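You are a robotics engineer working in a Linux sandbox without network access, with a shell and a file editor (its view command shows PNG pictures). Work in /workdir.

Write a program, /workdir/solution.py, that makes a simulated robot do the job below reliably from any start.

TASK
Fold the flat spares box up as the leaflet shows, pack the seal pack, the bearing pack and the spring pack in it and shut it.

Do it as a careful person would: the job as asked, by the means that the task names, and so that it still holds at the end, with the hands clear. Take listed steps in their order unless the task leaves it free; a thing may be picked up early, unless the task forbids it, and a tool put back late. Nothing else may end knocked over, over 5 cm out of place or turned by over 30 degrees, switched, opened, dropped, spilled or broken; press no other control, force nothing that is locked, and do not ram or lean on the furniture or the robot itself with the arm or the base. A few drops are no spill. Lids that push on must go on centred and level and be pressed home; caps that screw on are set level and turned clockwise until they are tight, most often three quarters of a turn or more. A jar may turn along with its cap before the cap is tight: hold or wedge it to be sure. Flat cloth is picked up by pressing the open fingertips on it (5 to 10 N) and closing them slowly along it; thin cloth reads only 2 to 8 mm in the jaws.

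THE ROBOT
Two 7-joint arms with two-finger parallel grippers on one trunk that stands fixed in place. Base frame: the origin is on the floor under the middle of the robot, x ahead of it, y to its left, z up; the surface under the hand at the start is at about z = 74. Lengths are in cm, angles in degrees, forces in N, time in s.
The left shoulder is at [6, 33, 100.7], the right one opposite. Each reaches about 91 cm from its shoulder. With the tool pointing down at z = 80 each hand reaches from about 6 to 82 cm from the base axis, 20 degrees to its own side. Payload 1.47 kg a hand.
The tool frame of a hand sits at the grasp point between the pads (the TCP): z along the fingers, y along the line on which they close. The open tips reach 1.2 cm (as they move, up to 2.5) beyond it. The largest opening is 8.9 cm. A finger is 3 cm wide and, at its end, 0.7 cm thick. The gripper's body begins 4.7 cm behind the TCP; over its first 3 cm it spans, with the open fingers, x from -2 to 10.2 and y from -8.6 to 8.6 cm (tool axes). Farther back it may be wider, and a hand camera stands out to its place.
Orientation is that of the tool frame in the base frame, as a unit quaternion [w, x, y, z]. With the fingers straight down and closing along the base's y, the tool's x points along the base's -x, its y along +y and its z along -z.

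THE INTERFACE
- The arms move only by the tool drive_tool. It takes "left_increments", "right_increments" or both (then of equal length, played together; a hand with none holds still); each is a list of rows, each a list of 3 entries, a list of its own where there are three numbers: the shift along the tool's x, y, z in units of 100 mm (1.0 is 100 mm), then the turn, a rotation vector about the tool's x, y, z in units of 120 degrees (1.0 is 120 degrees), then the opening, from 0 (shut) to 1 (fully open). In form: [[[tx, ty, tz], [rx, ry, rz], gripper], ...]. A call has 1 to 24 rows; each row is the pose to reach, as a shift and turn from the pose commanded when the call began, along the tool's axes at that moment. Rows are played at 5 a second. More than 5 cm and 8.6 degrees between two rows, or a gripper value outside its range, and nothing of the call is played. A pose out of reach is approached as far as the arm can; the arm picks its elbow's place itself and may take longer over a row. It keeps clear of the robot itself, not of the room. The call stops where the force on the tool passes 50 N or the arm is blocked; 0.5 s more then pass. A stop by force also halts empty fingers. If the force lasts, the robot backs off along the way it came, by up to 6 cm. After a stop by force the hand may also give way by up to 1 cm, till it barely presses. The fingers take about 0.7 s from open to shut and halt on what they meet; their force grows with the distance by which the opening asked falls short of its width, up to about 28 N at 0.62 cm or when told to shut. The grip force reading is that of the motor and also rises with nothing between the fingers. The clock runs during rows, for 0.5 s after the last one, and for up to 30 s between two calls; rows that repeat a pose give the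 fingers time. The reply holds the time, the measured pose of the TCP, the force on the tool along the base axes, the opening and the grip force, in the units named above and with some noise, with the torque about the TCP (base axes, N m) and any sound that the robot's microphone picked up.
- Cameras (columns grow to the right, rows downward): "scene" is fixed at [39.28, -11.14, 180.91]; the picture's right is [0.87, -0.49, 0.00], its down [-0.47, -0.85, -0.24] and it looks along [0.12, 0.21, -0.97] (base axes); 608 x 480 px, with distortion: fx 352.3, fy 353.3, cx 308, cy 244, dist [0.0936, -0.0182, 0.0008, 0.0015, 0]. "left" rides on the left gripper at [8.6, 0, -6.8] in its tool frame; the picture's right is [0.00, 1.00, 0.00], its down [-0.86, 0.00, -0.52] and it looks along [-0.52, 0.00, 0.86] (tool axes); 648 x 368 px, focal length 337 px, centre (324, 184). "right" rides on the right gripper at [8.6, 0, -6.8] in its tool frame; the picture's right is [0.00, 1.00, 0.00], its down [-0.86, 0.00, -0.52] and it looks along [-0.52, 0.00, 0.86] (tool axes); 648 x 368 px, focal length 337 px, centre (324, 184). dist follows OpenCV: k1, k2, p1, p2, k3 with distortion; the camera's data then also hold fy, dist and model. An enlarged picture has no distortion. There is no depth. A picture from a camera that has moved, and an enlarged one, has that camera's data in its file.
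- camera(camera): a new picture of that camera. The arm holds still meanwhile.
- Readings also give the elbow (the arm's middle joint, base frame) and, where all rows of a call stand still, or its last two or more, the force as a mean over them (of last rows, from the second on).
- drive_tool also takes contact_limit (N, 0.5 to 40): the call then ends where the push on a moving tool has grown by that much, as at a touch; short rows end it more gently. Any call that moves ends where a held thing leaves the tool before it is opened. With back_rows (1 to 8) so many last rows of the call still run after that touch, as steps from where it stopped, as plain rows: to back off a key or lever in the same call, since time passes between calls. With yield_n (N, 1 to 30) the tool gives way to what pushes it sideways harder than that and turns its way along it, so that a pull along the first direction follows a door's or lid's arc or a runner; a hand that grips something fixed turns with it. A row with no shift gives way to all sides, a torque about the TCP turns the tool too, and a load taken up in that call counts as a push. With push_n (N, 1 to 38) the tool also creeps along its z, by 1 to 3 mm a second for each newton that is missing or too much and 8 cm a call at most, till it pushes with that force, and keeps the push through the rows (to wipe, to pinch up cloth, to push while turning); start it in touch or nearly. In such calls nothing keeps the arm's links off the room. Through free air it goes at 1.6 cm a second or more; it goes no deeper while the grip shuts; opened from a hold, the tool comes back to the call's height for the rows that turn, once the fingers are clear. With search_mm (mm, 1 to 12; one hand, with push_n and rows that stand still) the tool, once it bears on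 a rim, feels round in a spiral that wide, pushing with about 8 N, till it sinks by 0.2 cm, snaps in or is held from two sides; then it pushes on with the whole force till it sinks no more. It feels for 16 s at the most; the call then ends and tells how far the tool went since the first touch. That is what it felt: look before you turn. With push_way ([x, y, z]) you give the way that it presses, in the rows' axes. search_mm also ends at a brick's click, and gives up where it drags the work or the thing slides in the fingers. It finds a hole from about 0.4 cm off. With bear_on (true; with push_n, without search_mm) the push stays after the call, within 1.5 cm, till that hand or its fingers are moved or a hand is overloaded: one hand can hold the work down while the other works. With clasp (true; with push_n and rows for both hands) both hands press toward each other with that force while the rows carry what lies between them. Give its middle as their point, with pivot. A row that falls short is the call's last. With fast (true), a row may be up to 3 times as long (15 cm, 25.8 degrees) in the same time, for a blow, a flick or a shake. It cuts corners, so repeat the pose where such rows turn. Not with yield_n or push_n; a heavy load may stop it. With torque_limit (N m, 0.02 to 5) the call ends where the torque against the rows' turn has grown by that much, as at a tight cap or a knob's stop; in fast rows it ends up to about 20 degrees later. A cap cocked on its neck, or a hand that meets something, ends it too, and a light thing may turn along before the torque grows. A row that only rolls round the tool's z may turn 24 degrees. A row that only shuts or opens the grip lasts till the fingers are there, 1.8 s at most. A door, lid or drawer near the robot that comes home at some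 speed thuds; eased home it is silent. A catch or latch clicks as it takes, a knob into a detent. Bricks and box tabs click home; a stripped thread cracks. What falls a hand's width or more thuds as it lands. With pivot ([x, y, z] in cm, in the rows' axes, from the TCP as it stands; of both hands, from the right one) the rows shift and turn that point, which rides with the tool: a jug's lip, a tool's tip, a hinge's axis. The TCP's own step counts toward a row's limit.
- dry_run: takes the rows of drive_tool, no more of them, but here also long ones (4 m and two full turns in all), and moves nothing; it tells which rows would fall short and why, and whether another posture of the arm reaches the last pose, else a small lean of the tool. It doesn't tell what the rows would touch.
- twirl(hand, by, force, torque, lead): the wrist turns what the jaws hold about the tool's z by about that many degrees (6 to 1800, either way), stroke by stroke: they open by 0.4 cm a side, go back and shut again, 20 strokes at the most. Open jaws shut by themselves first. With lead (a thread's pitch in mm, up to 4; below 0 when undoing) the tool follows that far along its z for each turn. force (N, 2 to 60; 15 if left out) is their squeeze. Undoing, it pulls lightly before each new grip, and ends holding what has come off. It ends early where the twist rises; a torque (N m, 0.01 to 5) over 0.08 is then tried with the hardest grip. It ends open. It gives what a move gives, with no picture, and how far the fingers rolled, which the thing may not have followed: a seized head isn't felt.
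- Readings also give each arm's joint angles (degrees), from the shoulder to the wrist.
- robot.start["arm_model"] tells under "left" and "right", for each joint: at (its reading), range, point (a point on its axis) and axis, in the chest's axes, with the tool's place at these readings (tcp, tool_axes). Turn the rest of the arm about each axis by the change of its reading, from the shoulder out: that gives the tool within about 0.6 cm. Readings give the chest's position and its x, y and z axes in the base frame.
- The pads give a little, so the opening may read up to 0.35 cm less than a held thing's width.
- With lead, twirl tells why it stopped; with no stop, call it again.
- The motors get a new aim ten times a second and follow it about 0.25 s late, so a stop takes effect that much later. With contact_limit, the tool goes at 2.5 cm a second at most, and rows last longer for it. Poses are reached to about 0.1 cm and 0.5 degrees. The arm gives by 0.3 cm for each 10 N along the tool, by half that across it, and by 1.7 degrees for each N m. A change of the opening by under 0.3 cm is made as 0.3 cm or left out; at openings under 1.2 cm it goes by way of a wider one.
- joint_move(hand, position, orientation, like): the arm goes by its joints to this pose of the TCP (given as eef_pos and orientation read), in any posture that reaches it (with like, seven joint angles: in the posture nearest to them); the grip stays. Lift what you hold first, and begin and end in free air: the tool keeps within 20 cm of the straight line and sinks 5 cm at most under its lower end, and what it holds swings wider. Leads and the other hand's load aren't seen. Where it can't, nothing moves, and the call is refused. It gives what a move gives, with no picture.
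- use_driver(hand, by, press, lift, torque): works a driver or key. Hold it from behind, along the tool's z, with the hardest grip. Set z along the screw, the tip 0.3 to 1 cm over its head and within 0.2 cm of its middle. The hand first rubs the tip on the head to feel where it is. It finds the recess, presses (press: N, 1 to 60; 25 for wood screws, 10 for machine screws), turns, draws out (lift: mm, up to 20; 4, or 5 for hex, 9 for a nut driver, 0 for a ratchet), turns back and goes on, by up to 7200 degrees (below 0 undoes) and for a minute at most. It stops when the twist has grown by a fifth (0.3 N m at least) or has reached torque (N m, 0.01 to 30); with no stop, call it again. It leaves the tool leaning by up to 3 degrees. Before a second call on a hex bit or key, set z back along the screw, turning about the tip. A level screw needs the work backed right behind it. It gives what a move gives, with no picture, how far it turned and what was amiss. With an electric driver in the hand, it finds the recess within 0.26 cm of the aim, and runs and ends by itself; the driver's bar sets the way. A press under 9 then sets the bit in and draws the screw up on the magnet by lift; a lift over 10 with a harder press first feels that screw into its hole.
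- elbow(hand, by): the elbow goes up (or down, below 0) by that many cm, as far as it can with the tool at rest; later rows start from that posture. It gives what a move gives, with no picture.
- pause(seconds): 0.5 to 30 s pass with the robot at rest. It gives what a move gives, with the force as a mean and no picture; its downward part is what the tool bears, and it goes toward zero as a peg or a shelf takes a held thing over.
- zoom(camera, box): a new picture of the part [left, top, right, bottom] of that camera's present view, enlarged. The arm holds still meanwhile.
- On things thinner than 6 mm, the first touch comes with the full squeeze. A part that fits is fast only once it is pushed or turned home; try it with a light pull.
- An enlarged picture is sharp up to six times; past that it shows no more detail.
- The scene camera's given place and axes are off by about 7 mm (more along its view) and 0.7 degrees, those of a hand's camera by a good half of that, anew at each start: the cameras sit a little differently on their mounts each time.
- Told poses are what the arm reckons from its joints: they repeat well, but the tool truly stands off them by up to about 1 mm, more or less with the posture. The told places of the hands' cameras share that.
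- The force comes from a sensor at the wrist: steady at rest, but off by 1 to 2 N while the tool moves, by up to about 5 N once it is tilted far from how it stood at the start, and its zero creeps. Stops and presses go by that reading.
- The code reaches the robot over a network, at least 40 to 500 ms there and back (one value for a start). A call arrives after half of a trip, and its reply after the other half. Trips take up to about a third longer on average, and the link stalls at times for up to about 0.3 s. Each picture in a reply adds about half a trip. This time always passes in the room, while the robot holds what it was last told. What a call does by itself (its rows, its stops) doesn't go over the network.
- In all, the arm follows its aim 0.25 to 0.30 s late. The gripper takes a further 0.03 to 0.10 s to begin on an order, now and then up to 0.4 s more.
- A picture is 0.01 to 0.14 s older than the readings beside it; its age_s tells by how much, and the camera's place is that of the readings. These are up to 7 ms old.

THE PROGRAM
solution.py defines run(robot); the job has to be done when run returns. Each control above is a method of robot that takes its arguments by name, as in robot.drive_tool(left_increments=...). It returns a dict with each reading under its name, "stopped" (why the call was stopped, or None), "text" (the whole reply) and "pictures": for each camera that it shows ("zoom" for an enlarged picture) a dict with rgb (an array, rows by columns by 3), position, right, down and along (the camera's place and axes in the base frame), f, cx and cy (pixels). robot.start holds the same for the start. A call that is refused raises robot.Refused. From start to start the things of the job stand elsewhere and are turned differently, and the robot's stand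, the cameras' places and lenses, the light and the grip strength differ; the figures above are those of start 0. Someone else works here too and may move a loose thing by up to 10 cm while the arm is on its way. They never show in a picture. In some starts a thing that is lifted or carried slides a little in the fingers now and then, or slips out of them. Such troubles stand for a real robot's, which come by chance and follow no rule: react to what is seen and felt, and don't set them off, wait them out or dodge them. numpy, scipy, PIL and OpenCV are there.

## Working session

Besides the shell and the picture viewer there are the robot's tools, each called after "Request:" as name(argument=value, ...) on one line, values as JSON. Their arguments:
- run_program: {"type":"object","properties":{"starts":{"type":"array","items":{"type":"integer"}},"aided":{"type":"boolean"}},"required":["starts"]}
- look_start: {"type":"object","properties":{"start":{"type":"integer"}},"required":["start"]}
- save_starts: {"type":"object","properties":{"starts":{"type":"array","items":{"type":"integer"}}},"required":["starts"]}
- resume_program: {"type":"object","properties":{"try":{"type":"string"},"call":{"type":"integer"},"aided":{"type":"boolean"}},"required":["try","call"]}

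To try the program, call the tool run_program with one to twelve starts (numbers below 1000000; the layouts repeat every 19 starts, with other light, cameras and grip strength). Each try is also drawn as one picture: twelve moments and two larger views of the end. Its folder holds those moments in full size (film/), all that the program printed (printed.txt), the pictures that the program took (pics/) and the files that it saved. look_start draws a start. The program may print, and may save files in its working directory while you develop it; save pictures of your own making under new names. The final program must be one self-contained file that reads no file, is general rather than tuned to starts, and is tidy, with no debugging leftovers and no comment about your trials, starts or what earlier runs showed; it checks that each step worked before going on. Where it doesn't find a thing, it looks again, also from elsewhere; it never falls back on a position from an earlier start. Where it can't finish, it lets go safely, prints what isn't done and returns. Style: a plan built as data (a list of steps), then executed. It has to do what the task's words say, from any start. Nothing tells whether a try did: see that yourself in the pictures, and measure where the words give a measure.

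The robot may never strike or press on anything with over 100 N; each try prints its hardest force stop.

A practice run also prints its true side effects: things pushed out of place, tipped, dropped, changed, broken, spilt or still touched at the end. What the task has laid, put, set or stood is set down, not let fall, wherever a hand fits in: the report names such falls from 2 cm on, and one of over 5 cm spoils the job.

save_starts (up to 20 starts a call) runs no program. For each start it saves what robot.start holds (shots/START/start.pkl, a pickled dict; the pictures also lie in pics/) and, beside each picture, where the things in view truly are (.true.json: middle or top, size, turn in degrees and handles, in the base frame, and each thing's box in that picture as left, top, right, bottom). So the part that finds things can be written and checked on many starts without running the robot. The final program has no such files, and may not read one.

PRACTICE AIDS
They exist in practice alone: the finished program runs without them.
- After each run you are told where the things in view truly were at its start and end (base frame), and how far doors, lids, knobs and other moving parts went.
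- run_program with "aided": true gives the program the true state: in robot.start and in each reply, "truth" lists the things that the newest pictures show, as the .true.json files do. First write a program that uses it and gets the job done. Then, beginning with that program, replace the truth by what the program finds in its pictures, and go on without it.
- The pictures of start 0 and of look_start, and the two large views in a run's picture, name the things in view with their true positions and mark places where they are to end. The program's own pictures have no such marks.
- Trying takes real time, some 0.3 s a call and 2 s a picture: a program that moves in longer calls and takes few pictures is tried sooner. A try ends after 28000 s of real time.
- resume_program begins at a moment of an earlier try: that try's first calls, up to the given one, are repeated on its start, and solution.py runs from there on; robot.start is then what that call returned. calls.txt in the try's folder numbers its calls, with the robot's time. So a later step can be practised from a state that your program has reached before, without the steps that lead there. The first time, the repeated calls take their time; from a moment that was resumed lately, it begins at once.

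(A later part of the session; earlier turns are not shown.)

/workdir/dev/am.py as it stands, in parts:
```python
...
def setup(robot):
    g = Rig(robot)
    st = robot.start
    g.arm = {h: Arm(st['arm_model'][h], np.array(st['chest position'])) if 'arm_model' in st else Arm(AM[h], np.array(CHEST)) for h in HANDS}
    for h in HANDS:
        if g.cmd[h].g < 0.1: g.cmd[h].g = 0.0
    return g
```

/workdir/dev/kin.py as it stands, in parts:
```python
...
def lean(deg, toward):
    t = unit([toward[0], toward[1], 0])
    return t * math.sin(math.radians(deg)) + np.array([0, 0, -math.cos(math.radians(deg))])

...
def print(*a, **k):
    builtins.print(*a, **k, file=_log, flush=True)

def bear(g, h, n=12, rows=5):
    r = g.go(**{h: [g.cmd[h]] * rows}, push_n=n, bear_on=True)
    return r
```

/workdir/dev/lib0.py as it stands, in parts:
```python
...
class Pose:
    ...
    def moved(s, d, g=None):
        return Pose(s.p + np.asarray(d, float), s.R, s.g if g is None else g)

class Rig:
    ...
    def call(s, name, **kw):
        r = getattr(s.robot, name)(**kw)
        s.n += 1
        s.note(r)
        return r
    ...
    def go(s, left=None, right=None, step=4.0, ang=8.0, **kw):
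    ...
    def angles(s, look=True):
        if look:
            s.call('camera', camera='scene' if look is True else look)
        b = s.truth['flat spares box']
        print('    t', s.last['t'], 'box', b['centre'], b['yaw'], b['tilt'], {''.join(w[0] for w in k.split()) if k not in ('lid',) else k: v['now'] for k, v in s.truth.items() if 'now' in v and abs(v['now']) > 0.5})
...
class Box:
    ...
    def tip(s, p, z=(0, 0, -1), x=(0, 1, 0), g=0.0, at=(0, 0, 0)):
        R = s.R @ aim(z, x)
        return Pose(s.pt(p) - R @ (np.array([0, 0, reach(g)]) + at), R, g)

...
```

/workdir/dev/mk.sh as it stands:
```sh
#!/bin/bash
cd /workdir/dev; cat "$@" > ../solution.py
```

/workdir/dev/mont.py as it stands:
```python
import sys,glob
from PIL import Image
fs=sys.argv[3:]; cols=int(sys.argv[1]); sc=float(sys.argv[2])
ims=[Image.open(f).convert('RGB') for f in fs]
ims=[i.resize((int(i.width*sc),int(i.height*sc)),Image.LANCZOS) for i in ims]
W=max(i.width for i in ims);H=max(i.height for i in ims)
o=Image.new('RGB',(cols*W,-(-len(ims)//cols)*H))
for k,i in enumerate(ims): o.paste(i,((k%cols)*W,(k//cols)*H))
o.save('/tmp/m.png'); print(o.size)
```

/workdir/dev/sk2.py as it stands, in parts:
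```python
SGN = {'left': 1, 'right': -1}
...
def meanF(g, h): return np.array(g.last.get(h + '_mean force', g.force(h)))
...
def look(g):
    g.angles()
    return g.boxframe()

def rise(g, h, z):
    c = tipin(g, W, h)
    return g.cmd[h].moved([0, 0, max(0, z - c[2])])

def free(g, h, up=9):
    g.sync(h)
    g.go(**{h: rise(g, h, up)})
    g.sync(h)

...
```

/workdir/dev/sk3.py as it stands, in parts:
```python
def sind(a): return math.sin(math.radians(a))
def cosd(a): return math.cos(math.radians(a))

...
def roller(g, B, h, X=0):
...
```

View /tmp/m.png

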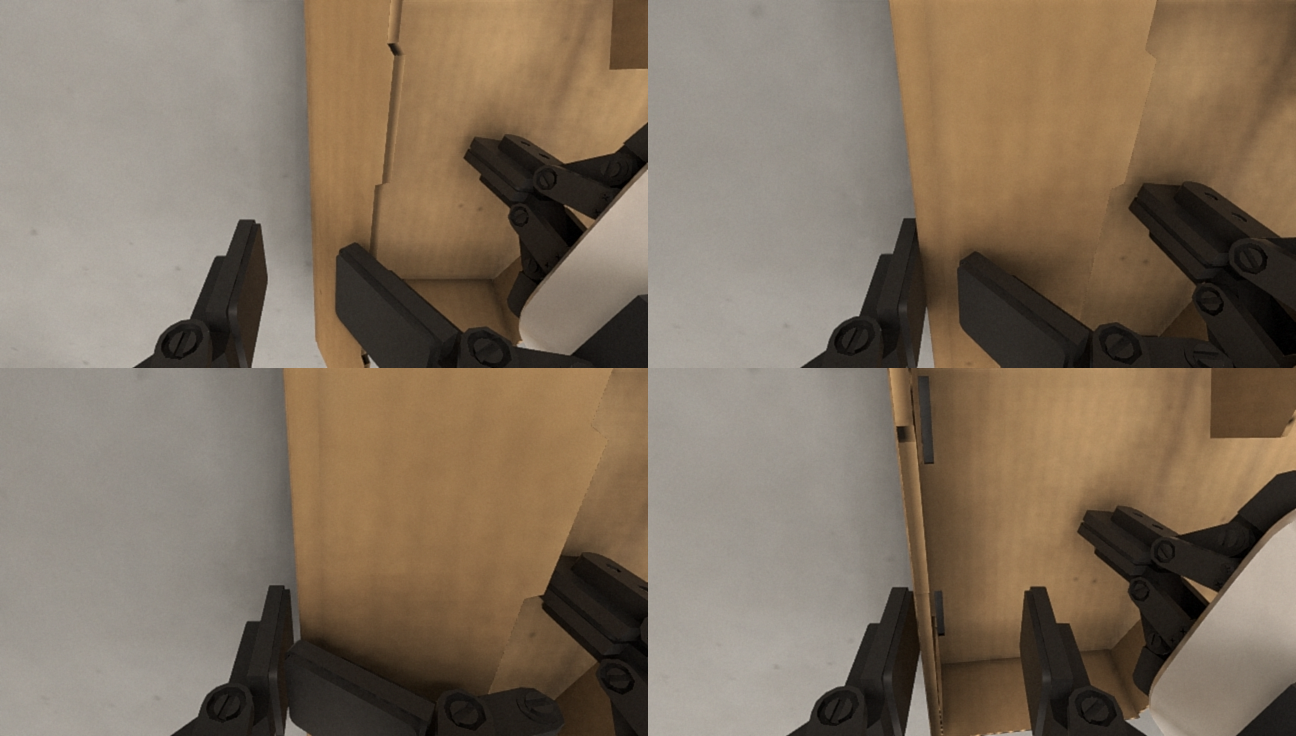

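```bash
cd /workdir/dev; cat > e13.py <<'E'
def run(robot):
    g = setup(robot)
    B = look(g); h = 'right'; s = -1; X = -1
    def T(Y, z, gap, tilt=0):
        return B.tip([X, Y, z], z=lean(tilt, [0, 1, 0]), x=[s, 0, 0], g=gap, at=(0, -s * (gap / 2 + 0.28), 0))
    def YZ(psi, r):
        return (-6.43 + 0.64 * sind(psi / 2) + r * sind(psi) - 0.44 * cosd(psi), 4.93 + 0.64 * cosd(psi / 2) + r * cosd(psi) + 0.14 * sind(psi))
    P = lambda psi, gap=0, r=3.9, tilt=0: T(*YZ(psi, r), gap, tilt)
    _, _, rep = roller(g, B, h)
    g.go(**{h: [T(-15, 10, 0), T(-15, 5.8, 0)]})
    g.go(**{h: [T(-6.43 - 8.6 * cosd(t) - 0.5, 8.6 * sind(t), 0) for t in (48, 56, 64, 72, 80, 88)] + [P(0), P(15)] + [P(30)] * 3}, step=1); rep(30); g.angles()
    for a in (60, 88):
        g.go(**{h: [P(a - 20), P(a - 10)] + [P(a)] * 3}, step=1); rep(a); g.angles()
    g.call('camera', camera=h)
    g.go(**{h: [P(88, gap, 3.9 - gap * 0.08, -gap) for gap in np.arange(1.3, 5.4, 0.4)] + [P(88, 5.3, 3.5, -5)] * 2}); rep('open'); g.angles()
    g.call('camera', camera=h)
    def Q(psi):
        Y, z = YZ(psi, 3.5)
        back = np.interp(psi, [110, 130], [-8.0, -6.65])
        return T(Y, z, Y - 0.28 - back)
    for a in (110, 130, 150, 165, 175):
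        g.go(**{h: [Q(a - 10), Q(a - 5)] + [Q(a)] * 3}, step=1); rep(a); g.angles()
        if a in (130,): g.call('camera', camera=h)
    q = B.tip([X, -6.1, 1.4], x=[-1, 0, 0], g=0.9)
    g.go(**{h: [q] * 4}); rep('pinch'); g.angles()
    g.call('camera', camera=h)
    g.go(**{h: [q.moved([0, 0, 0], g=3)] * 3}); g.go(**{h: [q.moved([0, 0, 9], g=3)]}); rep('free'); g.angles()
    g.call('pause', seconds=0.5); print('calls', g.n)
E
./mk.sh lib0.py kin.py am.py sk2.py sk3.py e13.py
cat > hp <<'E'
#!/bin/bash
cd /workdir; d=$(ls -d runs/* | tail -1); python3 dev/mont.py ${1:-2} ${2:-1} $(ls $d/pics/*_left.png $d/pics/*_right.png $d/pics/*_zoom.png 2>/dev/null | grep -v '/000_' | sort | tail -${3:-4})
E
chmod +x hp
```

```text
(no output)
```

Request:
resume_program(try="021_start16", call=142, aided=true)

```text
start 16: the program ran to its end; ended at 283 s after 30 calls; force stops 0; side effects: sb box is still touched; picture: runs/023_start16/film.png
truly, at the start (base frame, cm): flat spares box middle [51.6, 16.2, 74.1], turned 82.0 degrees; seal pack middle [42.5, 41.0, 74.9], turned -66.0 degrees; flat spares box inside top [51.5, 16.2, 74.3], turned 82.0 degrees; bearing pack middle [46.4, -3.4, 74.9], turned 140.0 degrees; spring pack middle [44.4, -21.2, 74.9], turned -146.0 degrees; flat spares box left side middle [50.0, 3.7, 74.1], turned to 0.0 degrees (shut 90.0, open 0.0); flat spares box left back ear middle [41.3, 4.9, 74.1], turned to 0.0 degrees (shut 90.0, open 0.0); flat spares box left front ear middle [58.9, 2.6, 74.1], turned to -0.0 degrees (shut 90.0, open 0.0); flat spares box left lid wing middle [32.9, 7.1, 74.1], turned to 0.0 degrees (shut 90.0, open 0.0); flat spares box right lid wing middle [35.9, 29.9, 74.1], turned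 to 0.0 degrees (shut 90.0, open 0.0); flat spares box right back ear middle [44.6, 29.8, 74.1], turned to 0.0 degrees (shut 90.0, open 0.0); flat spares box lid middle [34.7, 18.5, 74.1], turned to -0.0 degrees (shut 90.0, open 0.0); flat spares box back wall middle [42.9, 17.4, 74.1], turned to -0.0 degrees (shut 90.0, open 0.0); flat spares box lid flap middle [26.9, 19.5, 74.1], turned to -0.0 degrees (shut 90.0, open 0.0); flat spares box front wall middle [60.4, 15.0, 74.1], turned to -0.0 degrees (shut 90.0, open 0.0); flat spares box right side middle [53.3, 28.6, 74.1], turned to 0.0 degrees (shut 90.0, open 0.0)
truly, at the end (base frame, cm): flat spares box middle [53.8, -5.8, 74.1], turned 90.0 degrees; seal pack middle [42.5, 41.0, 74.9], turned -66.0 degrees; flat spares box inside top [53.7, -5.8, 74.3], turned 90.0 degrees; bearing pack middle [55.2, -32.1, 74.9], turned 90.0 degrees; spring pack middle [45.0, -34.0, 74.9], turned -90.0 degrees; flat spares box back wall middle [45.0, -5.8, 74.2], turned to 0.1 degrees (shut 90.0, open 0.0); flat spares box inner wall middle [62.6, -5.8, 81.0], turned to 1.5 degrees (shut 90.0, open 0.0); flat spares box left back ear middle [47.3, -13.6, 76.9], turned to 79.2 degrees (shut 90.0, open 0.0); flat spares box right back ear middle [47.2, 2.0, 76.8], turned to 77.6 degrees (shut 90.0, open 0.0); flat spares box wall top middle [63.0, -5.8, 78.4], turned to 43.3 degrees (shut 90.0, open 0.0); flat spares box front wall middle [61.7, -5.8, 76.1], turned to 53.8 degrees (shut 90.0, open 0.0); flat spares box left side middle [53.8, -16.3, 76.5], turned to 82.7 degrees (shut 90.0, open 0.0); flat spares box right side middle [53.8, 4.6, 76.6], turned to 83.3 degrees (shut 90.0, open 0.0); flat spares box left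 front ear middle [60.3, -13.4, 76.9], turned to 82.2 degrees (shut 90.0, open 0.0); flat spares box right front ear middle [60.3, 1.7, 76.9], turned to 82.6 degrees (shut 90.0, open 0.0); flat spares box lid middle [36.7, -5.8, 74.2], turned to -0.1 degrees (shut 90.0, open 0.0)
truly, parts that move: flat spares box left side turns from 90 (shut) to 0 (open) degrees: 0 at the start, 0 to 86.2 on the way, 82.7 at the end; flat spares box left back ear turns from 90 (shut) to 0 (open) degrees: 0 at the start, 0 to 79.2 on the way, 79.2 at the end; flat spares box left front ear turns from 90 (shut) to 0 (open) degrees: -0 at the start, -0 to 111.9 on the way, 82.2 at the end; flat spares box left lid wing turns from 90 (shut) to 0 (open) degrees: 0 at the start, 0 to 0 on the way, 0 at the end; flat spares box right lid wing turns from 90 (shut) to 0 (open) degrees: 0 at the start, 0 to 0 on the way, 0 at the end; flat spares box right back ear turns from 90 (shut) to 0 (open) degrees: 0 at the start, 0 to 77.6 on the way, 77.6 at the end; flat spares box lid turns from 90 (shut) to 0 (open) degrees: -0 at the start, -0.1 to -0 on the way, -0.1 at the end; flat spares box back wall turns from 90 (shut) to 0 (open) degrees: -0 at the start, -0 to 0.1 on the way, 0.1 at the end
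```

```bash
cd /workdir; dev/lg | tr -d "'" ; tail -2 $(ls -d runs/* | tail -1)/calls.txt; dev/hp 2 0.75
```

```text
runs/023_start16
    t 254.3 box [53.8, -5.8, 74.1] 90.0 0 {iw: 1.4, lbe: 79.2, rbe: 77.6, wt: 1.4, ls: 76.9, fw: 46.9, rs: 77.4, lfe: 78.1, rfe: 78.2}
  30: Y -4.80 z 9.10 FY -2.1 Fz 2.6 gap 0.0 16.2 []
    t 260.2 box [53.8, -5.8, 74.1] 90.0 0 {iw: 8.8, lbe: 79.2, rbe: 77.6, wt: 10.4, ls: 76.0, fw: 93.7, rs: 76.4, lfe: 104.8, rfe: 105.3}
  60: Y -3.37 z 8.18 FY -5.7 Fz 8.1 gap 0.0 16.1 []
    t 262.0 box [53.8, -5.8, 74.1] 90.0 0 {iw: 13.6, lbe: 79.2, rbe: 77.6, wt: 24.4, ls: 75.2, fw: 95.2, rs: 76.2, lfe: 111.9, rfe: 113.4}
  88: Y -3.04 z 7.21 FY -12.6 Fz 18.5 gap 0.0 16.6 []
    t 263.7 box [53.8, -5.8, 74.1] 90.0 0 {iw: 13.5, lbe: 79.2, rbe: 77.6, wt: 37.5, ls: 74.4, fw: 95.1, rs: 76.2, lfe: 110.4, rfe: 113.4}
  open: Y -3.22 z 6.51 FY -12.7 Fz 9.0 gap 5.2 0.0 []
    t 267.2 box [53.8, -5.8, 74.1] 90.0 0 {iw: 10.8, lbe: 79.2, rbe: 77.6, wt: 47.3, ls: 75.5, fw: 94.2, rs: 76.2, lfe: 110.3, rfe: 109.5}
  110: Y -3.00 z 5.51 FY -7.1 Fz 15.4 gap 5.47 1.8 []
    t 269.3 box [53.8, -5.8, 74.1] 90.0 0 {iw: 10.5, lbe: 79.2, rbe: 77.6, wt: 50.2, ls: 77.1, fw: 93.8, rs: 77.4, lfe: 109.3, rfe: 109.0}
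  130: Y -3.06 z 3.49 FY -0.6 Fz 8.0 gap 3.93 3.2 []
    t 271.0 box [53.8, -5.8, 74.1] 90.0 0 {iw: 8.7, lbe: 79.2, rbe: 77.6, wt: 72.5, ls: 85.0, fw: 89.6, rs: 85.1, lfe: 101.8, rfe: 101.5}
  150: Y -3.93 z 2.74 FY -0.3 Fz 9.9 gap 3.28 3.7 []
    t 272.9 box [53.8, -5.8, 74.1] 90.0 0 {iw: 6.8, lbe: 79.2, rbe: 77.6, wt: 66.5, ls: 85.2, fw: 89.8, rs: 85.4, lfe: 95.9, rfe: 95.6}
  165: Y -4.77 z 2.52 FY 0.5 Fz 12.5 gap 3.25 8.9 []
    t 274.6 box [53.8, -5.8, 74.1] 90.0 0 {iw: 7.1, lbe: 79.2, rbe: 77.6, wt: 73.7, ls: 85.6, fw: 84.5, rs: 85.7, lfe: 90.3, rfe: 90.2}
  175: Y -5.20 z 2.38 FY 2.6 Fz 13.8 gap 3.32 10.1 []
    t 276.3 box [53.8, -5.8, 74.1] 90.0 0 {iw: 8.6, lbe: 79.2, rbe: 77.6, wt: 76.5, ls: 85.6, fw: 82.7, rs: 85.6, lfe: 88.6, rfe: 88.6}
  pinch: Y -5.51 z 2.21 FY 2.8 Fz 13.5 gap 3.37 9.0 []
    t 277.9 box [53.8, -5.8, 74.1] 90.0 0 {iw: 9.5, lbe: 79.2, rbe: 77.6, wt: 79.0, ls: 86.2, fw: 81.5, rs: 86.2, lfe: 88.5, rfe: 88.5}
   stopped: stopped in row 1 (right hand): the held thing left the tool; the comma []
  free: Y -4.07 z 9.90 FY 0.4 Fz -0.6 gap 2.99 0.1 []
    t 281.5 box [53.8, -5.8, 74.1] 90.0 0 {iw: 1.5, lbe: 79.2, rbe: 77.6, wt: 43.3, ls: 82.7, fw: 53.8, rs: 83.3, lfe: 82.2, rfe: 82.6}
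calls 30
171 281.6 s camera
172 282.7 s pause
(972, 552)
```

View /tmp/m.png

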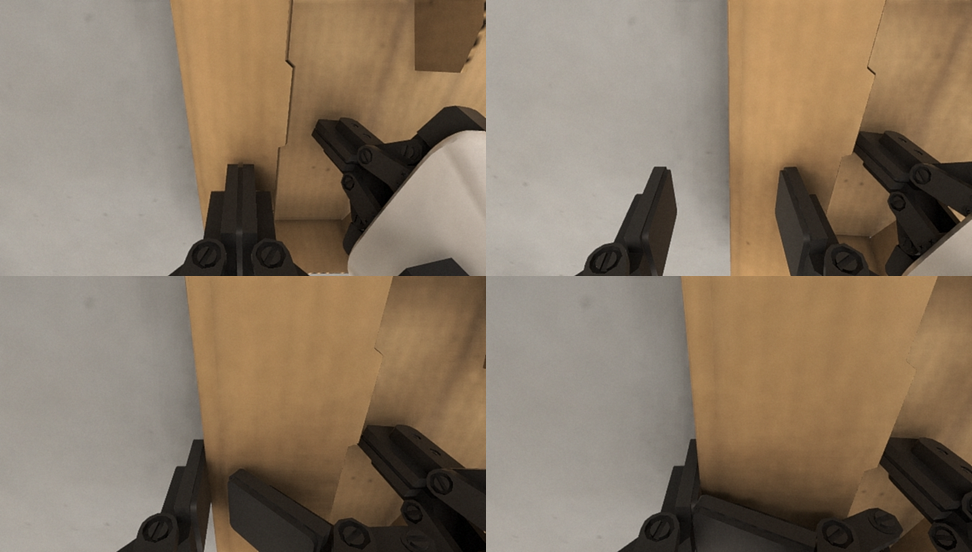

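```bash
cd /workdir/dev; cat >> sk3.py <<'E'

def hold_at(g, B, h, X, Y, az=30, n=28, tilt=18, up=9):
    s = SGN[h]
    u = np.array([s * cosd(az), sind(az), 0])
    k = dict(z=lean(tilt, -u), x=u, at=(1.5, 0, 0))
    g.go(**{h: [rise(g, h, up), B.tip([X, Y, up], **k), B.tip([X, Y, 0.6], **k)]})
    bear(g, h, n, rows=6)
E
cat > e13.py <<'E'
def run(robot):
    g = setup(robot)
    free(g, 'left')
    B = look(g); hold_at(g, B, 'left', 3, 4.2)
    B = look(g); h = 'right'; s = -1; X = -2.5
    def T(Y, z, gap, tilt=0):
        return B.tip([X, Y, z], z=lean(tilt, [0, 1, 0]), x=[s, 0, 0], g=gap, at=(0, -s * (gap / 2 + 0.28), 0))
    def YZ(psi, r):
        return (-6.3 + 0.64 * sind(min(psi, 90)) + r * sind(psi) - 0.44 * cosd(psi), 4.93 + 0.64 * cosd(min(psi, 90)) + r * cosd(psi) + 0.14 * sind(psi))
    P = lambda psi, gap=0, r=3.7, tilt=0: T(*YZ(psi, r), gap, tilt)
    _, _, rep0 = roller(g, B, h)
    def rep(t): rep0(t); print('      holder', B.R.T @ meanF(g, 'left'))
    g.go(**{h: [T(-15, 10, 0), T(-15, 5.8, 0)]})
    g.go(**{h: [T(-6.43 - 8.6 * cosd(t) - 0.5, 8.6 * sind(t), 0) for t in (48, 56, 64, 72, 80, 88)] + [P(0), P(15)] + [P(30)] * 3}, step=1); rep(30); g.angles()
    for a in (60, 88):
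        g.go(**{h: [P(a - 20), P(a - 10)] + [P(a)] * 3}, step=1); rep(a); g.angles()
    g.call('camera', camera=h)
    g.go(**{h: [P(88 + gap, gap, 3.7 - gap * 0.05, -gap * 1.2) for gap in np.arange(1.3, 5.4, 0.4)] + [P(94, 5.4, 3.4, -6)] * 2}); rep('open'); g.angles()
    g.call('camera', camera=h)
    def Q(psi):
        Y, z = YZ(psi, 3.4)
        back = np.interp(psi, [110, 130], [-8.0, -6.65])
        return T(Y, z, Y - 0.28 - back, np.interp(psi, [94, 110], [-6, 0]))
    for a in (110, 130, 150, 165, 175):
        g.go(**{h: [Q(a - 10), Q(a - 5)] + [Q(a)] * 3}, step=1); rep(a); g.angles()
        if a in (130,): g.call('camera', camera=h)
    q = B.tip([X, -6.1, 1.4], x=[-1, 0, 0], g=0.9)
    g.go(**{h: [q] * 4}); rep('pinch'); g.angles()
    g.call('camera', camera=h)
    g.go(**{h: [q.moved([0, 0, 0], g=3)] * 3}); g.go(**{h: [q.moved([0, 0, 9], g=3)]}); rep('free'); g.angles()
    g.call('pause', seconds=0.5); print('calls', g.n)
E
./mk.sh lib0.py kin.py am.py sk2.py sk3.py e13.py
```

```text
(no output)
```

Request:
resume_program(try="021_start16", call=142, aided=true)

```text
start 16: the program ran to its end; ended at 289 s after 34 calls; force stops 0; side effects: sb box is still touched; picture: runs/024_start16/film.png
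truly, at the start (base frame, cm): flat spares box middle [51.6, 16.2, 74.1], turned 82.0 degrees; seal pack middle [42.5, 41.0, 74.9], turned -66.0 degrees; flat spares box inside top [51.5, 16.2, 74.3], turned 82.0 degrees; bearing pack middle [46.4, -3.4, 74.9], turned 140.0 degrees; spring pack middle [44.4, -21.2, 74.9], turned -146.0 degrees; flat spares box left side middle [50.0, 3.7, 74.1], turned to 0.0 degrees (shut 90.0, open 0.0); flat spares box left back ear middle [41.3, 4.9, 74.1], turned to 0.0 degrees (shut 90.0, open 0.0); flat spares box left front ear middle [58.9, 2.6, 74.1], turned to -0.0 degrees (shut 90.0, open 0.0); flat spares box left lid wing middle [32.9, 7.1, 74.1], turned to 0.0 degrees (shut 90.0, open 0.0); flat spares box right lid wing middle [35.9, 29.9, 74.1], turned to 0.0 degrees (shut 90.0, open 0.0); flat spares box right back ear middle [44.6, 29.8, 74.1], turned to 0.0 degrees (shut 90.0, open 0.0); flat spares box lid middle [34.7, 18.5, 74.1], turned to -0.0 degrees (shut 90.0, open 0.0); flat spares box back wall middle [42.9, 17.4, 74.1], turned to -0.0 degrees (shut 90.0, open 0.0); flat spares box lid flap middle [26.9, 19.5, 74.1], turned to -0.0 degrees (shut 90.0, open 0.0); flat spares box front wall middle [60.4, 15.0, 74.1], turned to -0.0 degrees (shut 90.0, open 0.0); flat spares box right side middle [53.3, 28.6, 74.1], turned to 0.0 degrees (shut 90.0, open 0.0)
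truly, at the end (base frame, cm): flat spares box middle [54.4, -6.1, 74.1], turned 90.0 degrees; seal pack middle [42.5, 41.0, 74.9], turned -66.0 degrees; flat spares box inside top [54.2, -6.1, 74.3], turned 90.0 degrees; bearing pack middle [55.2, -32.1, 74.9], turned 90.0 degrees; spring pack middle [45.0, -34.0, 74.9], turned -90.0 degrees; flat spares box right back ear middle [47.7, 1.7, 76.8], turned to 77.6 degrees (shut 90.0, open 0.0); flat spares box back wall middle [45.6, -6.2, 74.2], turned to 0.1 degrees (shut 90.0, open 0.0); flat spares box inner wall middle [61.5, -6.0, 80.1], turned to 33.5 degrees (shut 90.0, open 0.0); flat spares box right side middle [54.3, 4.3, 76.5], turned to 83.3 degrees (shut 90.0, open 0.0); flat spares box wall top middle [63.5, -6.0, 78.3], turned to 56.5 degrees (shut 90.0, open 0.0); flat spares box left back ear middle [47.9, -14.0, 76.9], turned to 79.2 degrees (shut 90.0, open 0.0); flat spares box left front ear middle [60.9, -13.6, 76.9], turned to 82.1 degrees (shut 90.0, open 0.0); flat spares box front wall middle [62.2, -6.0, 76.1], turned to 53.4 degrees (shut 90.0, open 0.0); flat spares box right front ear middle [60.8, 1.5, 76.9], turned to 82.5 degrees (shut 90.0, open 0.0); flat spares box left side middle [54.5, -16.6, 76.5], turned to 82.7 degrees (shut 90.0, open 0.0); flat spares box lid middle [37.3, -6.2, 74.2], turned to -0.1 degrees (shut 90.0, open 0.0)
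truly, parts that move: flat spares box left side turns from 90 (shut) to 0 (open) degrees: 0 at the start, 0 to 90.4 on the way, 82.7 at the end; flat spares box left back ear turns from 90 (shut) to 0 (open) degrees: 0 at the start, 0 to 79.2 on the way, 79.2 at the end; flat spares box left front ear turns from 90 (shut) to 0 (open) degrees: -0 at the start, -0 to 116.7 on the way, 82.1 at the end; flat spares box left lid wing turns from 90 (shut) to 0 (open) degrees: 0 at the start, 0 to 0 on the way, 0 at the end; flat spares box right lid wing turns from 90 (shut) to 0 (open) degrees: 0 at the start, 0 to 0 on the way, 0 at the end; flat spares box right back ear turns from 90 (shut) to 0 (open) degrees: 0 at the start, 0 to 77.6 on the way, 77.6 at the end; flat spares box lid turns from 90 (shut) to 0 (open) degrees: -0 at the start, -0.1 to -0 on the way, -0.1 at the end; flat spares box back wall turns from 90 (shut) to 0 (open) degrees: -0 at the start, -0 to 0.1 on the way, 0.1 at the end
```

```bash
cd /workdir; dev/lg | tr -d "'" ; tail -2 $(ls -d runs/* | tail -1)/calls.txt; dev/hp 2 0.75
```

```text
runs/024_start16
    t 255.5 box [53.6, -5.6, 74.2] 90.0 0 {iw: 1.4, lbe: 79.2, rbe: 77.6, wt: 1.4, ls: 76.9, fw: 46.7, rs: 77.4, lfe: 78.1, rfe: 78.2}
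    t 260.1 box [54.1, -6.0, 74.1] 90.0 0 {iw: 1.4, lbe: 79.2, rbe: 77.6, wt: 1.3, ls: 76.9, fw: 46.2, rs: 77.4, lfe: 78.0, rfe: 78.1}
  30: Y -4.68 z 8.93 FY -2.6 Fz 2.2 gap 0.0 16.3 []
      holder [ 4.45  6.66 27.05]
    t 266.2 box [54.2, -6.0, 74.1] 90.0 0 {iw: 9.9, lbe: 79.2, rbe: 77.6, wt: 11.7, ls: 75.9, fw: 94.3, rs: 76.3, lfe: 107.4, rfe: 108.0}
  60: Y -2.91 z 7.47 FY -1.4 Fz 3.9 gap 0.0 16.4 []
      holder [ 4.26  6.4  26.9 ]
    t 267.9 box [54.2, -6.0, 74.1] 90.0 0 {iw: 13.6, lbe: 79.2, rbe: 77.6, wt: 36.5, ls: 75.6, fw: 95.1, rs: 76.1, lfe: 112.3, rfe: 113.6}
  88: Y -2.22 z 5.94 FY -0.4 Fz 11.3 gap 0.0 17.1 []
      holder [ 4.03  5.95 26.44]
    t 269.7 box [54.2, -6.0, 74.1] 90.0 0 {iw: 16.3, lbe: 79.2, rbe: 77.6, wt: 58.0, ls: 79.6, fw: 94.0, rs: 79.6, lfe: 116.7, rfe: 116.7}
  open: Y -2.15 z 5.09 FY 1.8 Fz 6.3 gap 5.41 1.5 []
      holder [ 3.8  5.5 26.3]
    t 273.3 box [54.3, -6.1, 74.1] 90.0 0 {iw: 16.4, lbe: 79.2, rbe: 77.6, wt: 71.2, ls: 85.6, fw: 91.6, rs: 85.6, lfe: 115.3, rfe: 115.3}
  110: Y -2.32 z 4.02 FY 0.2 Fz 4.0 gap 5.32 1.1 []
      holder [ 3.69  5.54 26.33]
    t 275.1 box [54.3, -6.1, 74.1] 90.0 0 {iw: 14.6, lbe: 79.2, rbe: 77.6, wt: 90.2, ls: 90.4, fw: 90.5, rs: 91.4, lfe: 90.0, rfe: 90.0}
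  130: Y -2.79 z 3.17 FY 0.9 Fz 6.5 gap 3.64 0.8 []
      holder [ 3.58  5.22 26.08]
    t 276.9 box [54.3, -6.1, 74.1] 90.0 0 {iw: 21.3, lbe: 79.2, rbe: 77.6, wt: 98.3, ls: 90.0, fw: 90.4, rs: 90.0, lfe: 89.9, rfe: 89.9}
   stopped: stopped in row 5 (right hand): the held thing left the tool; the comma []
  150: Y -3.55 z 2.55 FY 1.3 Fz 7.3 gap 2.96 3.5 []
      holder [ 3.41  5.01 25.91]
    t 278.8 box [54.3, -6.1, 74.1] 90.0 0 {iw: 38.1, lbe: 79.2, rbe: 77.6, wt: 97.8, ls: 90.0, fw: 90.5, rs: 90.0, lfe: 90.0, rfe: 90.0}
  165: Y -4.38 z 1.98 FY 2.3 Fz 6.7 gap 2.12 2.3 []
      holder [ 3.69  5.6  27.24]
    t 280.6 box [54.3, -6.1, 74.1] 90.0 0 {iw: 57.7, lbe: 79.2, rbe: 77.6, wt: 98.3, ls: 90.0, fw: 90.4, rs: 90.0, lfe: 89.9, rfe: 89.9}
  175: Y -4.82 z 2.01 FY 6.4 Fz 11.2 gap 2.01 11.0 []
      holder [ 3.49  5.29 27.24]
    t 282.3 box [54.3, -6.1, 74.1] 90.0 0 {iw: 61.5, lbe: 79.2, rbe: 77.6, wt: 97.2, ls: 90.0, fw: 88.8, rs: 90.0, lfe: 89.5, rfe: 89.5}
  pinch: Y -5.12 z 2.02 FY 8.1 Fz 13.6 gap 2.01 19.8 []
      holder [ 3.28  4.85 26.95]
    t 283.8 box [54.3, -6.1, 74.1] 90.0 0 {iw: 62.1, lbe: 79.2, rbe: 77.6, wt: 96.8, ls: 90.0, fw: 88.7, rs: 90.0, lfe: 89.5, rfe: 89.5}
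  free: Y -4.31 z 10.26 FY 0.2 Fz -0.6 gap 2.99 0.1 []
      holder [ 2.8  4.4 26.8]
    t 287.6 box [54.4, -6.1, 74.1] 90.0 0 {iw: 33.5, lbe: 79.2, rbe: 77.6, wt: 56.5, ls: 82.7, fw: 53.4, rs: 83.3, lfe: 82.1, rfe: 82.5}
calls 34
175 287.7 s camera
176 288.8 s pause
(972, 552)
```

View /tmp/m.png

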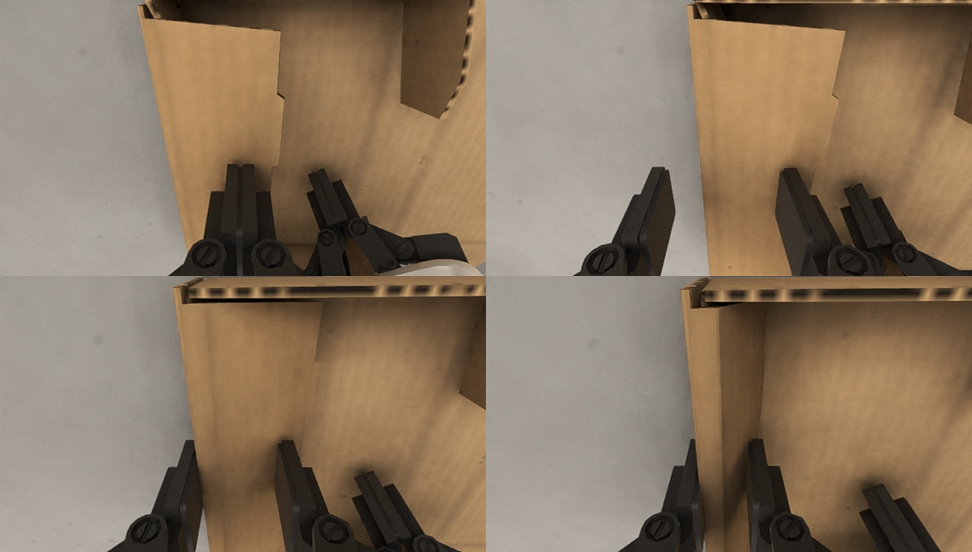

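```bash
cd /workdir/dev; python3 - <<'E'
s=open('e13.py').read()
i=s.index("    for a in (110, 130, 150")
s=s[:i]+'''    g.go(**{h: [Q(a) for a in (100, 107, 114, 121, 128, 130, 130)]}, step=1); rep(130); g.angles()
    J = lambda gap, z: B.tip([X, -6.62 + gap / 2, z], x=[-1, 0, 0], g=gap)
    g.go(**{h: [J(3.6, z) for z in (2.2, 1.7, 1.2, 0.8, 0.5, 0.5, 0.5)]}); rep('down'); g.angles()
    for gap in (2.6, 1.8, 1.3, 0.9):
        g.go(**{h: [J(gap, 0.6)] * 4}); rep(gap); g.angles()
    g.go(**{h: [J(0.9, 0.6).moved([0,0,0], g=0.3)] * 4}); rep('hard'); g.angles(); print(g.last['text'])
    g.call('camera', camera=h)
    q = J(0.9, 0.6)
    g.go(**{h: [q.moved([0, 0, 0], g=3)] * 3}); g.go(**{h: [q.moved([0, 0, 9], g=3)]}); rep('free'); g.angles()
    g.call('camera', camera=h)
    g.call('pause', seconds=0.5); print('calls', g.n)
'''
s=s.replace("    g.call('camera', camera=h)\n    g.go(**{h: [P(88 +","    g.go(**{h: [P(88 +").replace("g.angles()\n    g.call('camera', camera=h)\n    def Q","g.angles()\n    def Q")
open('e13.py','w').write(s)
E
./mk.sh lib0.py kin.py am.py sk2.py sk3.py e13.py
```

```text
(no output)
```

Request:
resume_program(try="021_start16", call=142, aided=true)

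```text
start 16: the program ran to its end; ended at 291 s after 34 calls; force stops 0; side effects: sb box is still touched; picture: runs/025_start16/film.png
truly, at the start (base frame, cm): flat spares box middle [51.6, 16.2, 74.1], turned 82.0 degrees; seal pack middle [42.5, 41.0, 74.9], turned -66.0 degrees; flat spares box inside top [51.5, 16.2, 74.3], turned 82.0 degrees; bearing pack middle [46.4, -3.4, 74.9], turned 140.0 degrees; spring pack middle [44.4, -21.2, 74.9], turned -146.0 degrees; flat spares box left side middle [50.0, 3.7, 74.1], turned to 0.0 degrees (shut 90.0, open 0.0); flat spares box left back ear middle [41.3, 4.9, 74.1], turned to 0.0 degrees (shut 90.0, open 0.0); flat spares box left front ear middle [58.9, 2.6, 74.1], turned to -0.0 degrees (shut 90.0, open 0.0); flat spares box left lid wing middle [32.9, 7.1, 74.1], turned to 0.0 degrees (shut 90.0, open 0.0); flat spares box right lid wing middle [35.9, 29.9, 74.1], turned to 0.0 degrees (shut 90.0, open 0.0); flat spares box right back ear middle [44.6, 29.8, 74.1], turned to 0.0 degrees (shut 90.0, open 0.0); flat spares box lid middle [34.7, 18.5, 74.1], turned to -0.0 degrees (shut 90.0, open 0.0); flat spares box back wall middle [42.9, 17.4, 74.1], turned to -0.0 degrees (shut 90.0, open 0.0); flat spares box lid flap middle [26.9, 19.5, 74.1], turned to -0.0 degrees (shut 90.0, open 0.0); flat spares box front wall middle [60.4, 15.0, 74.1], turned to -0.0 degrees (shut 90.0, open 0.0); flat spares box right side middle [53.3, 28.6, 74.1], turned to 0.0 degrees (shut 90.0, open 0.0)
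truly, at the end (base frame, cm): flat spares box middle [54.5, -6.2, 74.1], turned 90.0 degrees; seal pack middle [42.5, 41.0, 74.9], turned -66.0 degrees; flat spares box inside top [54.3, -6.2, 74.3], turned 90.0 degrees; bearing pack middle [55.2, -32.1, 74.9], turned 90.0 degrees; spring pack middle [45.0, -34.0, 74.9], turned -90.0 degrees; flat spares box right back ear middle [47.8, 1.6, 76.8], turned to 77.6 degrees (shut 90.0, open 0.0); flat spares box back wall middle [45.7, -6.2, 74.1], turned to 0.1 degrees (shut 90.0, open 0.0); flat spares box inner wall middle [61.3, -6.1, 79.4], turned to 52.6 degrees (shut 90.0, open 0.0); flat spares box wall top middle [63.6, -6.1, 78.3], turned to 55.7 degrees (shut 90.0, open 0.0); flat spares box right side middle [54.4, 4.3, 76.5], turned to 83.3 degrees (shut 90.0, open 0.0); flat spares box left back ear middle [48.0, -14.0, 76.9], turned to 79.2 degrees (shut 90.0, open 0.0); flat spares box front wall middle [62.3, -6.1, 76.1], turned to 53.4 degrees (shut 90.0, open 0.0); flat spares box left front ear middle [61.0, -13.7, 76.9], turned to 82.1 degrees (shut 90.0, open 0.0); flat spares box right front ear middle [60.9, 1.5, 76.9], turned to 82.5 degrees (shut 90.0, open 0.0); flat spares box left side middle [54.6, -16.6, 76.5], turned to 82.7 degrees (shut 90.0, open 0.0); flat spares box lid middle [37.4, -6.3, 74.2], turned to -0.1 degrees (shut 90.0, open 0.0)
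truly, parts that move: flat spares box left side turns from 90 (shut) to 0 (open) degrees: 0 at the start, 0 to 90.1 on the way, 82.7 at the end; flat spares box left back ear turns from 90 (shut) to 0 (open) degrees: 0 at the start, 0 to 79.2 on the way, 79.2 at the end; flat spares box left front ear turns from 90 (shut) to 0 (open) degrees: -0 at the start, -0 to 116.7 on the way, 82.1 at the end; flat spares box left lid wing turns from 90 (shut) to 0 (open) degrees: 0 at the start, 0 to 0 on the way, 0 at the end; flat spares box right lid wing turns from 90 (shut) to 0 (open) degrees: 0 at the start, 0 to 0 on the way, 0 at the end; flat spares box right back ear turns from 90 (shut) to 0 (open) degrees: 0 at the start, 0 to 77.6 on the way, 77.6 at the end; flat spares box lid turns from 90 (shut) to 0 (open) degrees: -0 at the start, -0.1 to -0 on the way, -0.1 at the end; flat spares box back wall turns from 90 (shut) to 0 (open) degrees: -0 at the start, -0 to 0.1 on the way, 0.1 at the end
```

```bash
cd /workdir; dev/lg | tr -d "'" | grep -v -E "^(left|right|chest)|holder" | tail -n +10; tail -2 $(ls -d runs/* | tail -1)/calls.txt; dev/hp 2 0.75 2
```

```text
  open: Y -2.19 z 5.22 FY 2.5 Fz 7.3 gap 5.44 2.1 []
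    t 273.1 box [54.3, -6.1, 74.1] 90.0 0 {iw: 16.1, lbe: 79.2, rbe: 77.6, wt: 68.4, ls: 84.0, fw: 92.0, rs: 84.0, lfe: 116.7, rfe: 116.6}
  130: Y -2.84 z 3.21 FY 0.9 Fz 6.6 gap 3.6 0.7 []
    t 275.5 box [54.3, -6.1, 74.1] 90.0 0 {iw: 21.0, lbe: 79.2, rbe: 77.6, wt: 98.4, ls: 90.1, fw: 90.6, rs: 90.2, lfe: 90.1, rfe: 90.4}
  down: Y -2.78 z 0.64 FY 0.0 Fz 4.2 gap 3.67 2.3 []
    t 277.6 box [54.3, -6.1, 74.1] 90.0 0 {iw: 45.9, lbe: 79.2, rbe: 77.6, wt: 97.2, ls: 90.1, fw: 90.4, rs: 90.2, lfe: 89.9, rfe: 89.9}
  2.6: Y -3.76 z 0.55 FY -1.4 Fz -0.3 gap 2.75 2.6 []
    t 279.9 box [54.3, -6.1, 74.1] 90.0 0 {iw: 59.0, lbe: 79.2, rbe: 77.6, wt: 97.2, ls: 90.1, fw: 89.2, rs: 90.2, lfe: 89.6, rfe: 89.6}
  1.8: Y -4.36 z 0.57 FY 4.0 Fz 1.9 gap 2.45 16.3 []
    t 281.4 box [54.3, -6.1, 74.1] 90.0 0 {iw: 67.5, lbe: 79.2, rbe: 77.6, wt: 92.9, ls: 89.8, fw: 88.7, rs: 89.8, lfe: 89.5, rfe: 89.5}
  1.3: Y -4.87 z 0.57 FY 5.2 Fz 3.6 gap 2.04 16.7 []
    t 283.4 box [54.4, -6.1, 74.1] 90.0 0 {iw: 82.9, lbe: 79.2, rbe: 77.6, wt: 82.7, ls: 89.7, fw: 88.6, rs: 89.7, lfe: 89.5, rfe: 89.5}
  0.9: Y -5.32 z 0.61 FY 4.5 Fz 3.1 gap 1.68 16.3 []
    t 285.5 box [54.4, -6.1, 74.1] 90.0 0 {iw: 95.4, lbe: 79.2, rbe: 77.6, wt: 75.0, ls: 89.6, fw: 89.0, rs: 89.6, lfe: 89.5, rfe: 89.5}
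  hard: Y -5.67 z 0.64 FY 2.9 Fz 2.3 gap 1.63 15.8 []
    t 287.0 box [54.4, -6.2, 74.1] 90.0 0 {iw: 96.8, lbe: 79.2, rbe: 77.6, wt: 74.2, ls: 89.6, fw: 89.0, rs: 89.6, lfe: 89.6, rfe: 89.6}
t: 287.0
  free: Y -4.46 z 9.53 FY -0.0 Fz -0.4 gap 3.04 0.1 []
    t 289.9 box [54.5, -6.2, 74.1] 90.0 0 {iw: 52.6, lbe: 79.2, rbe: 77.6, wt: 55.7, ls: 82.7, fw: 53.4, rs: 83.3, lfe: 82.1, rfe: 82.5}
calls 34
175 290.1 s camera
176 291.3 s pause
(972, 276)
```

View /tmp/m.png

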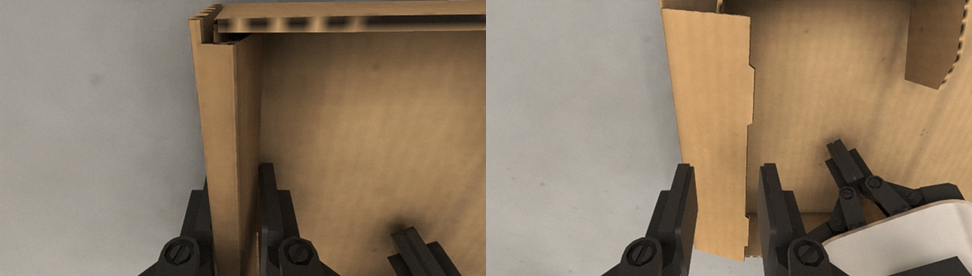

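```bash
cd /workdir/dev; python3 - <<'E'
s=open('e13.py').read()
i=s.index("    for gap in (2.6, 1.8")
s=s[:i]+'''    g.go(**{h: [J(gap, 0.6) for gap in (3.2, 2.8, 2.4, 2.0, 1.6)] + [J(1.4, 0.6).moved([0,0,0], g=0)] * 3}); rep('hard'); g.angles()
    for k in range(1, 6):
        q = J(1.4, 0.6).moved(B.R @ [0, -0.5 * k, 0.04 * k], g=0)
        g.go(**{h: [q] * 4}); rep(k); g.angles(); print({k: v for k, v in g.last.items() if not k.startswith(('left', 'right', 'chest', 'text', 'truth'))})
        if g.last[h + '_finger_gap'] < 1.1: break
    print(g.last['text'])
    q = J(0.9, 0.6)
    g.go(**{h: [q.moved([0, 0, 0], g=0)] * 3}); rep('back'); g.angles()
    g.call('camera', camera=h)
    g.go(**{h: [q.moved([0, 0, 0], g=3)] * 3}); g.go(**{h: [q.moved([0, 0, 9], g=3)]}); rep('free'); g.angles()
    g.call('camera', camera=h)
    g.call('pause', seconds=0.5); print('calls', g.n)
'''
open('e13.py','w').write(s)
E
./mk.sh lib0.py kin.py am.py sk2.py sk3.py e13.py
```

```text
(no output)
```

Request:
resume_program(try="021_start16", call=142, aided=true)

```text
start 16: the program ran to its end; ended at 293 s after 36 calls; force stops 0; side effects: sb box is still touched; picture: runs/026_start16/film.png
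truly, at the start (base frame, cm): flat spares box middle [51.6, 16.2, 74.1], turned 82.0 degrees; seal pack middle [42.5, 41.0, 74.9], turned -66.0 degrees; flat spares box inside top [51.5, 16.2, 74.3], turned 82.0 degrees; bearing pack middle [46.4, -3.4, 74.9], turned 140.0 degrees; spring pack middle [44.4, -21.2, 74.9], turned -146.0 degrees; flat spares box left side middle [50.0, 3.7, 74.1], turned to 0.0 degrees (shut 90.0, open 0.0); flat spares box left back ear middle [41.3, 4.9, 74.1], turned to 0.0 degrees (shut 90.0, open 0.0); flat spares box left front ear middle [58.9, 2.6, 74.1], turned to -0.0 degrees (shut 90.0, open 0.0); flat spares box left lid wing middle [32.9, 7.1, 74.1], turned to 0.0 degrees (shut 90.0, open 0.0); flat spares box right lid wing middle [35.9, 29.9, 74.1], turned to 0.0 degrees (shut 90.0, open 0.0); flat spares box right back ear middle [44.6, 29.8, 74.1], turned to 0.0 degrees (shut 90.0, open 0.0); flat spares box lid middle [34.7, 18.5, 74.1], turned to -0.0 degrees (shut 90.0, open 0.0); flat spares box back wall middle [42.9, 17.4, 74.1], turned to -0.0 degrees (shut 90.0, open 0.0); flat spares box lid flap middle [26.9, 19.5, 74.1], turned to -0.0 degrees (shut 90.0, open 0.0); flat spares box front wall middle [60.4, 15.0, 74.1], turned to -0.0 degrees (shut 90.0, open 0.0); flat spares box right side middle [53.3, 28.6, 74.1], turned to 0.0 degrees (shut 90.0, open 0.0)
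truly, at the end (base frame, cm): flat spares box middle [54.7, -6.4, 74.1], turned 90.0 degrees; seal pack middle [42.5, 41.0, 74.9], turned -66.0 degrees; flat spares box inside top [54.5, -6.4, 74.3], turned 90.0 degrees; bearing pack middle [55.2, -32.1, 74.9], turned 90.0 degrees; spring pack middle [45.0, -34.0, 74.9], turned -90.0 degrees; flat spares box right back ear middle [48.0, 1.2, 76.6], turned to 77.6 degrees (shut 90.0, open 0.0); flat spares box back wall middle [45.8, -6.4, 74.2], turned to 0.0 degrees (shut 90.0, open 0.0); flat spares box wall top middle [60.8, -6.4, 79.0], turned to 77.2 degrees (shut 90.0, open 0.0); flat spares box right side middle [54.7, 3.8, 76.6], turned to 88.9 degrees (shut 90.0, open 0.0); flat spares box inner wall middle [60.4, -6.4, 76.7], turned to 101.8 degrees (shut 90.0, open 0.0); flat spares box front wall middle [61.1, -6.4, 76.6], turned to 89.6 degrees (shut 90.0, open 0.0); flat spares box left back ear middle [48.1, -13.9, 76.6], turned to 79.2 degrees (shut 90.0, open 0.0); flat spares box left front ear middle [60.7, -13.7, 76.6], turned to 89.6 degrees (shut 90.0, open 0.0); flat spares box right front ear middle [60.7, 0.9, 76.6], turned to 89.6 degrees (shut 90.0, open 0.0); flat spares box left side middle [54.6, -16.6, 76.6], turned to 88.8 degrees (shut 90.0, open 0.0); flat spares box lid middle [37.5, -6.4, 74.2], turned to -0.1 degrees (shut 90.0, open 0.0)
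truly, parts that move: flat spares box left side turns from 90 (shut) to 0 (open) degrees: 0 at the start, 0 to 90.2 on the way, 88.8 at the end; flat spares box left back ear turns from 90 (shut) to 0 (open) degrees: 0 at the start, 0 to 79.2 on the way, 79.2 at the end; flat spares box left front ear turns from 90 (shut) to 0 (open) degrees: -0 at the start, -0 to 117.1 on the way, 89.6 at the end; flat spares box left lid wing turns from 90 (shut) to 0 (open) degrees: 0 at the start, 0 to 0 on the way, 0 at the end; flat spares box right lid wing turns from 90 (shut) to 0 (open) degrees: 0 at the start, 0 to 0 on the way, 0 at the end; flat spares box right back ear turns from 90 (shut) to 0 (open) degrees: 0 at the start, 0 to 77.6 on the way, 77.6 at the end; flat spares box lid turns from 90 (shut) to 0 (open) degrees: -0 at the start, -0.1 to -0 on the way, -0.1 at the end; flat spares box back wall turns from 90 (shut) to 0 (open) degrees: -0 at the start, -0 to 0.1 on the way, 0 at the end
```

```bash
cd /workdir; dev/lg | tr -d "'" | grep -v -E "^(left|right|chest)" | tail -n +18; tail -2 $(ls -d runs/* | tail -1)/calls.txt; dev/hp 2 0.75 2
```

```text
    t 276.0 box [54.3, -6.1, 74.1] 90.0 0 {iw: 21.9, lbe: 79.2, rbe: 77.6, wt: 98.4, ls: 90.2, fw: 90.5, rs: 90.0, lfe: 90.0, rfe: 90.0}
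  down: Y -2.77 z 0.69 FY -0.3 Fz 4.1 gap 3.72 2.7 []
      holder [ 3.51  5.26 26.16]
    t 278.2 box [54.3, -6.1, 74.1] 90.0 0 {iw: 45.7, lbe: 79.2, rbe: 77.6, wt: 97.3, ls: 90.2, fw: 90.4, rs: 90.0, lfe: 89.9, rfe: 89.9}
  hard: Y -5.35 z 0.74 FY 4.4 Fz 4.3 gap 2.28 16.5 []
      holder [ 3.64  5.61 27.63]
    t 280.5 box [54.3, -6.1, 74.1] 90.0 0 {iw: 73.2, lbe: 79.2, rbe: 77.6, wt: 89.1, ls: 89.7, fw: 88.7, rs: 89.7, lfe: 89.5, rfe: 89.5}
  1: Y -5.68 z 0.76 FY 8.6 Fz 6.0 gap 2.01 15.8 []
      holder [ 2.81  3.27 26.93]
    t 282.0 box [54.5, -6.1, 74.1] 91.0 0 {iw: 84.6, lbe: 79.2, rbe: 77.6, wt: 81.6, ls: 89.7, fw: 88.6, rs: 89.7, lfe: 89.5, rfe: 89.5}
{stopped: None, t: 282.0, pictures: {}}
  2: Y -6.03 z 0.75 FY 11.3 Fz 7.8 gap 1.77 19.0 []
      holder [ 2.35  0.98 27.13]
    t 283.6 box [54.7, -6.1, 74.1] 91.0 0 {iw: 93.8, lbe: 79.2, rbe: 77.6, wt: 76.0, ls: 89.6, fw: 88.9, rs: 89.7, lfe: 89.5, rfe: 89.5}
{stopped: None, t: 283.6, pictures: {}}
  3: Y -6.44 z 0.73 FY 13.5 Fz 6.9 gap 1.39 11.8 []
      holder [ 2.04 -0.8  27.9 ]
    t 285.1 box [54.9, -6.1, 74.1] 92.0 0 {iw: 104.1, lbe: 79.2, rbe: 77.6, wt: 70.5, ls: 89.6, fw: 89.4, rs: 89.7, lfe: 89.6, rfe: 89.6}
{stopped: None, t: 285.1, pictures: {}}
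  4: Y -6.82 z 0.69 FY 17.1 Fz 7.8 gap 0.95 20.3 []
      holder [ 1.5  -3.09 28.02]
    t 286.7 box [55.1, -6.1, 74.1] 92.0 0 {iw: 108.1, lbe: 79.2, rbe: 77.6, wt: 72.0, ls: 89.6, fw: 89.9, rs: 89.6, lfe: 89.6, rfe: 89.6}
{stopped: None, t: 286.7, pictures: {}}
t: 286.7
  back: Y -6.34 z 0.69 FY -8.3 Fz -1.7 gap 0.92 19.6 []
      holder [ 1.97  2.34 31.02]
    t 288.1 box [54.7, -6.4, 74.1] 90.0 0 {iw: 107.5, lbe: 79.2, rbe: 77.6, wt: 72.7, ls: 89.6, fw: 90.4, rs: 89.6, lfe: 89.8, rfe: 89.8}
  free: Y -4.49 z 9.56 FY 0.3 Fz -0.2 gap 3.04 0.0 []
      holder [ 1.6  2.  30.5]
    t 292.0 box [54.6, -6.4, 74.1] 90.0 0 {iw: 102.0, lbe: 79.2, rbe: 77.6, wt: 77.0, ls: 88.8, fw: 89.6, rs: 88.9, lfe: 89.6, rfe: 89.6}
calls 36
177 292.2 s camera
178 293.4 s pause
(972, 276)
```

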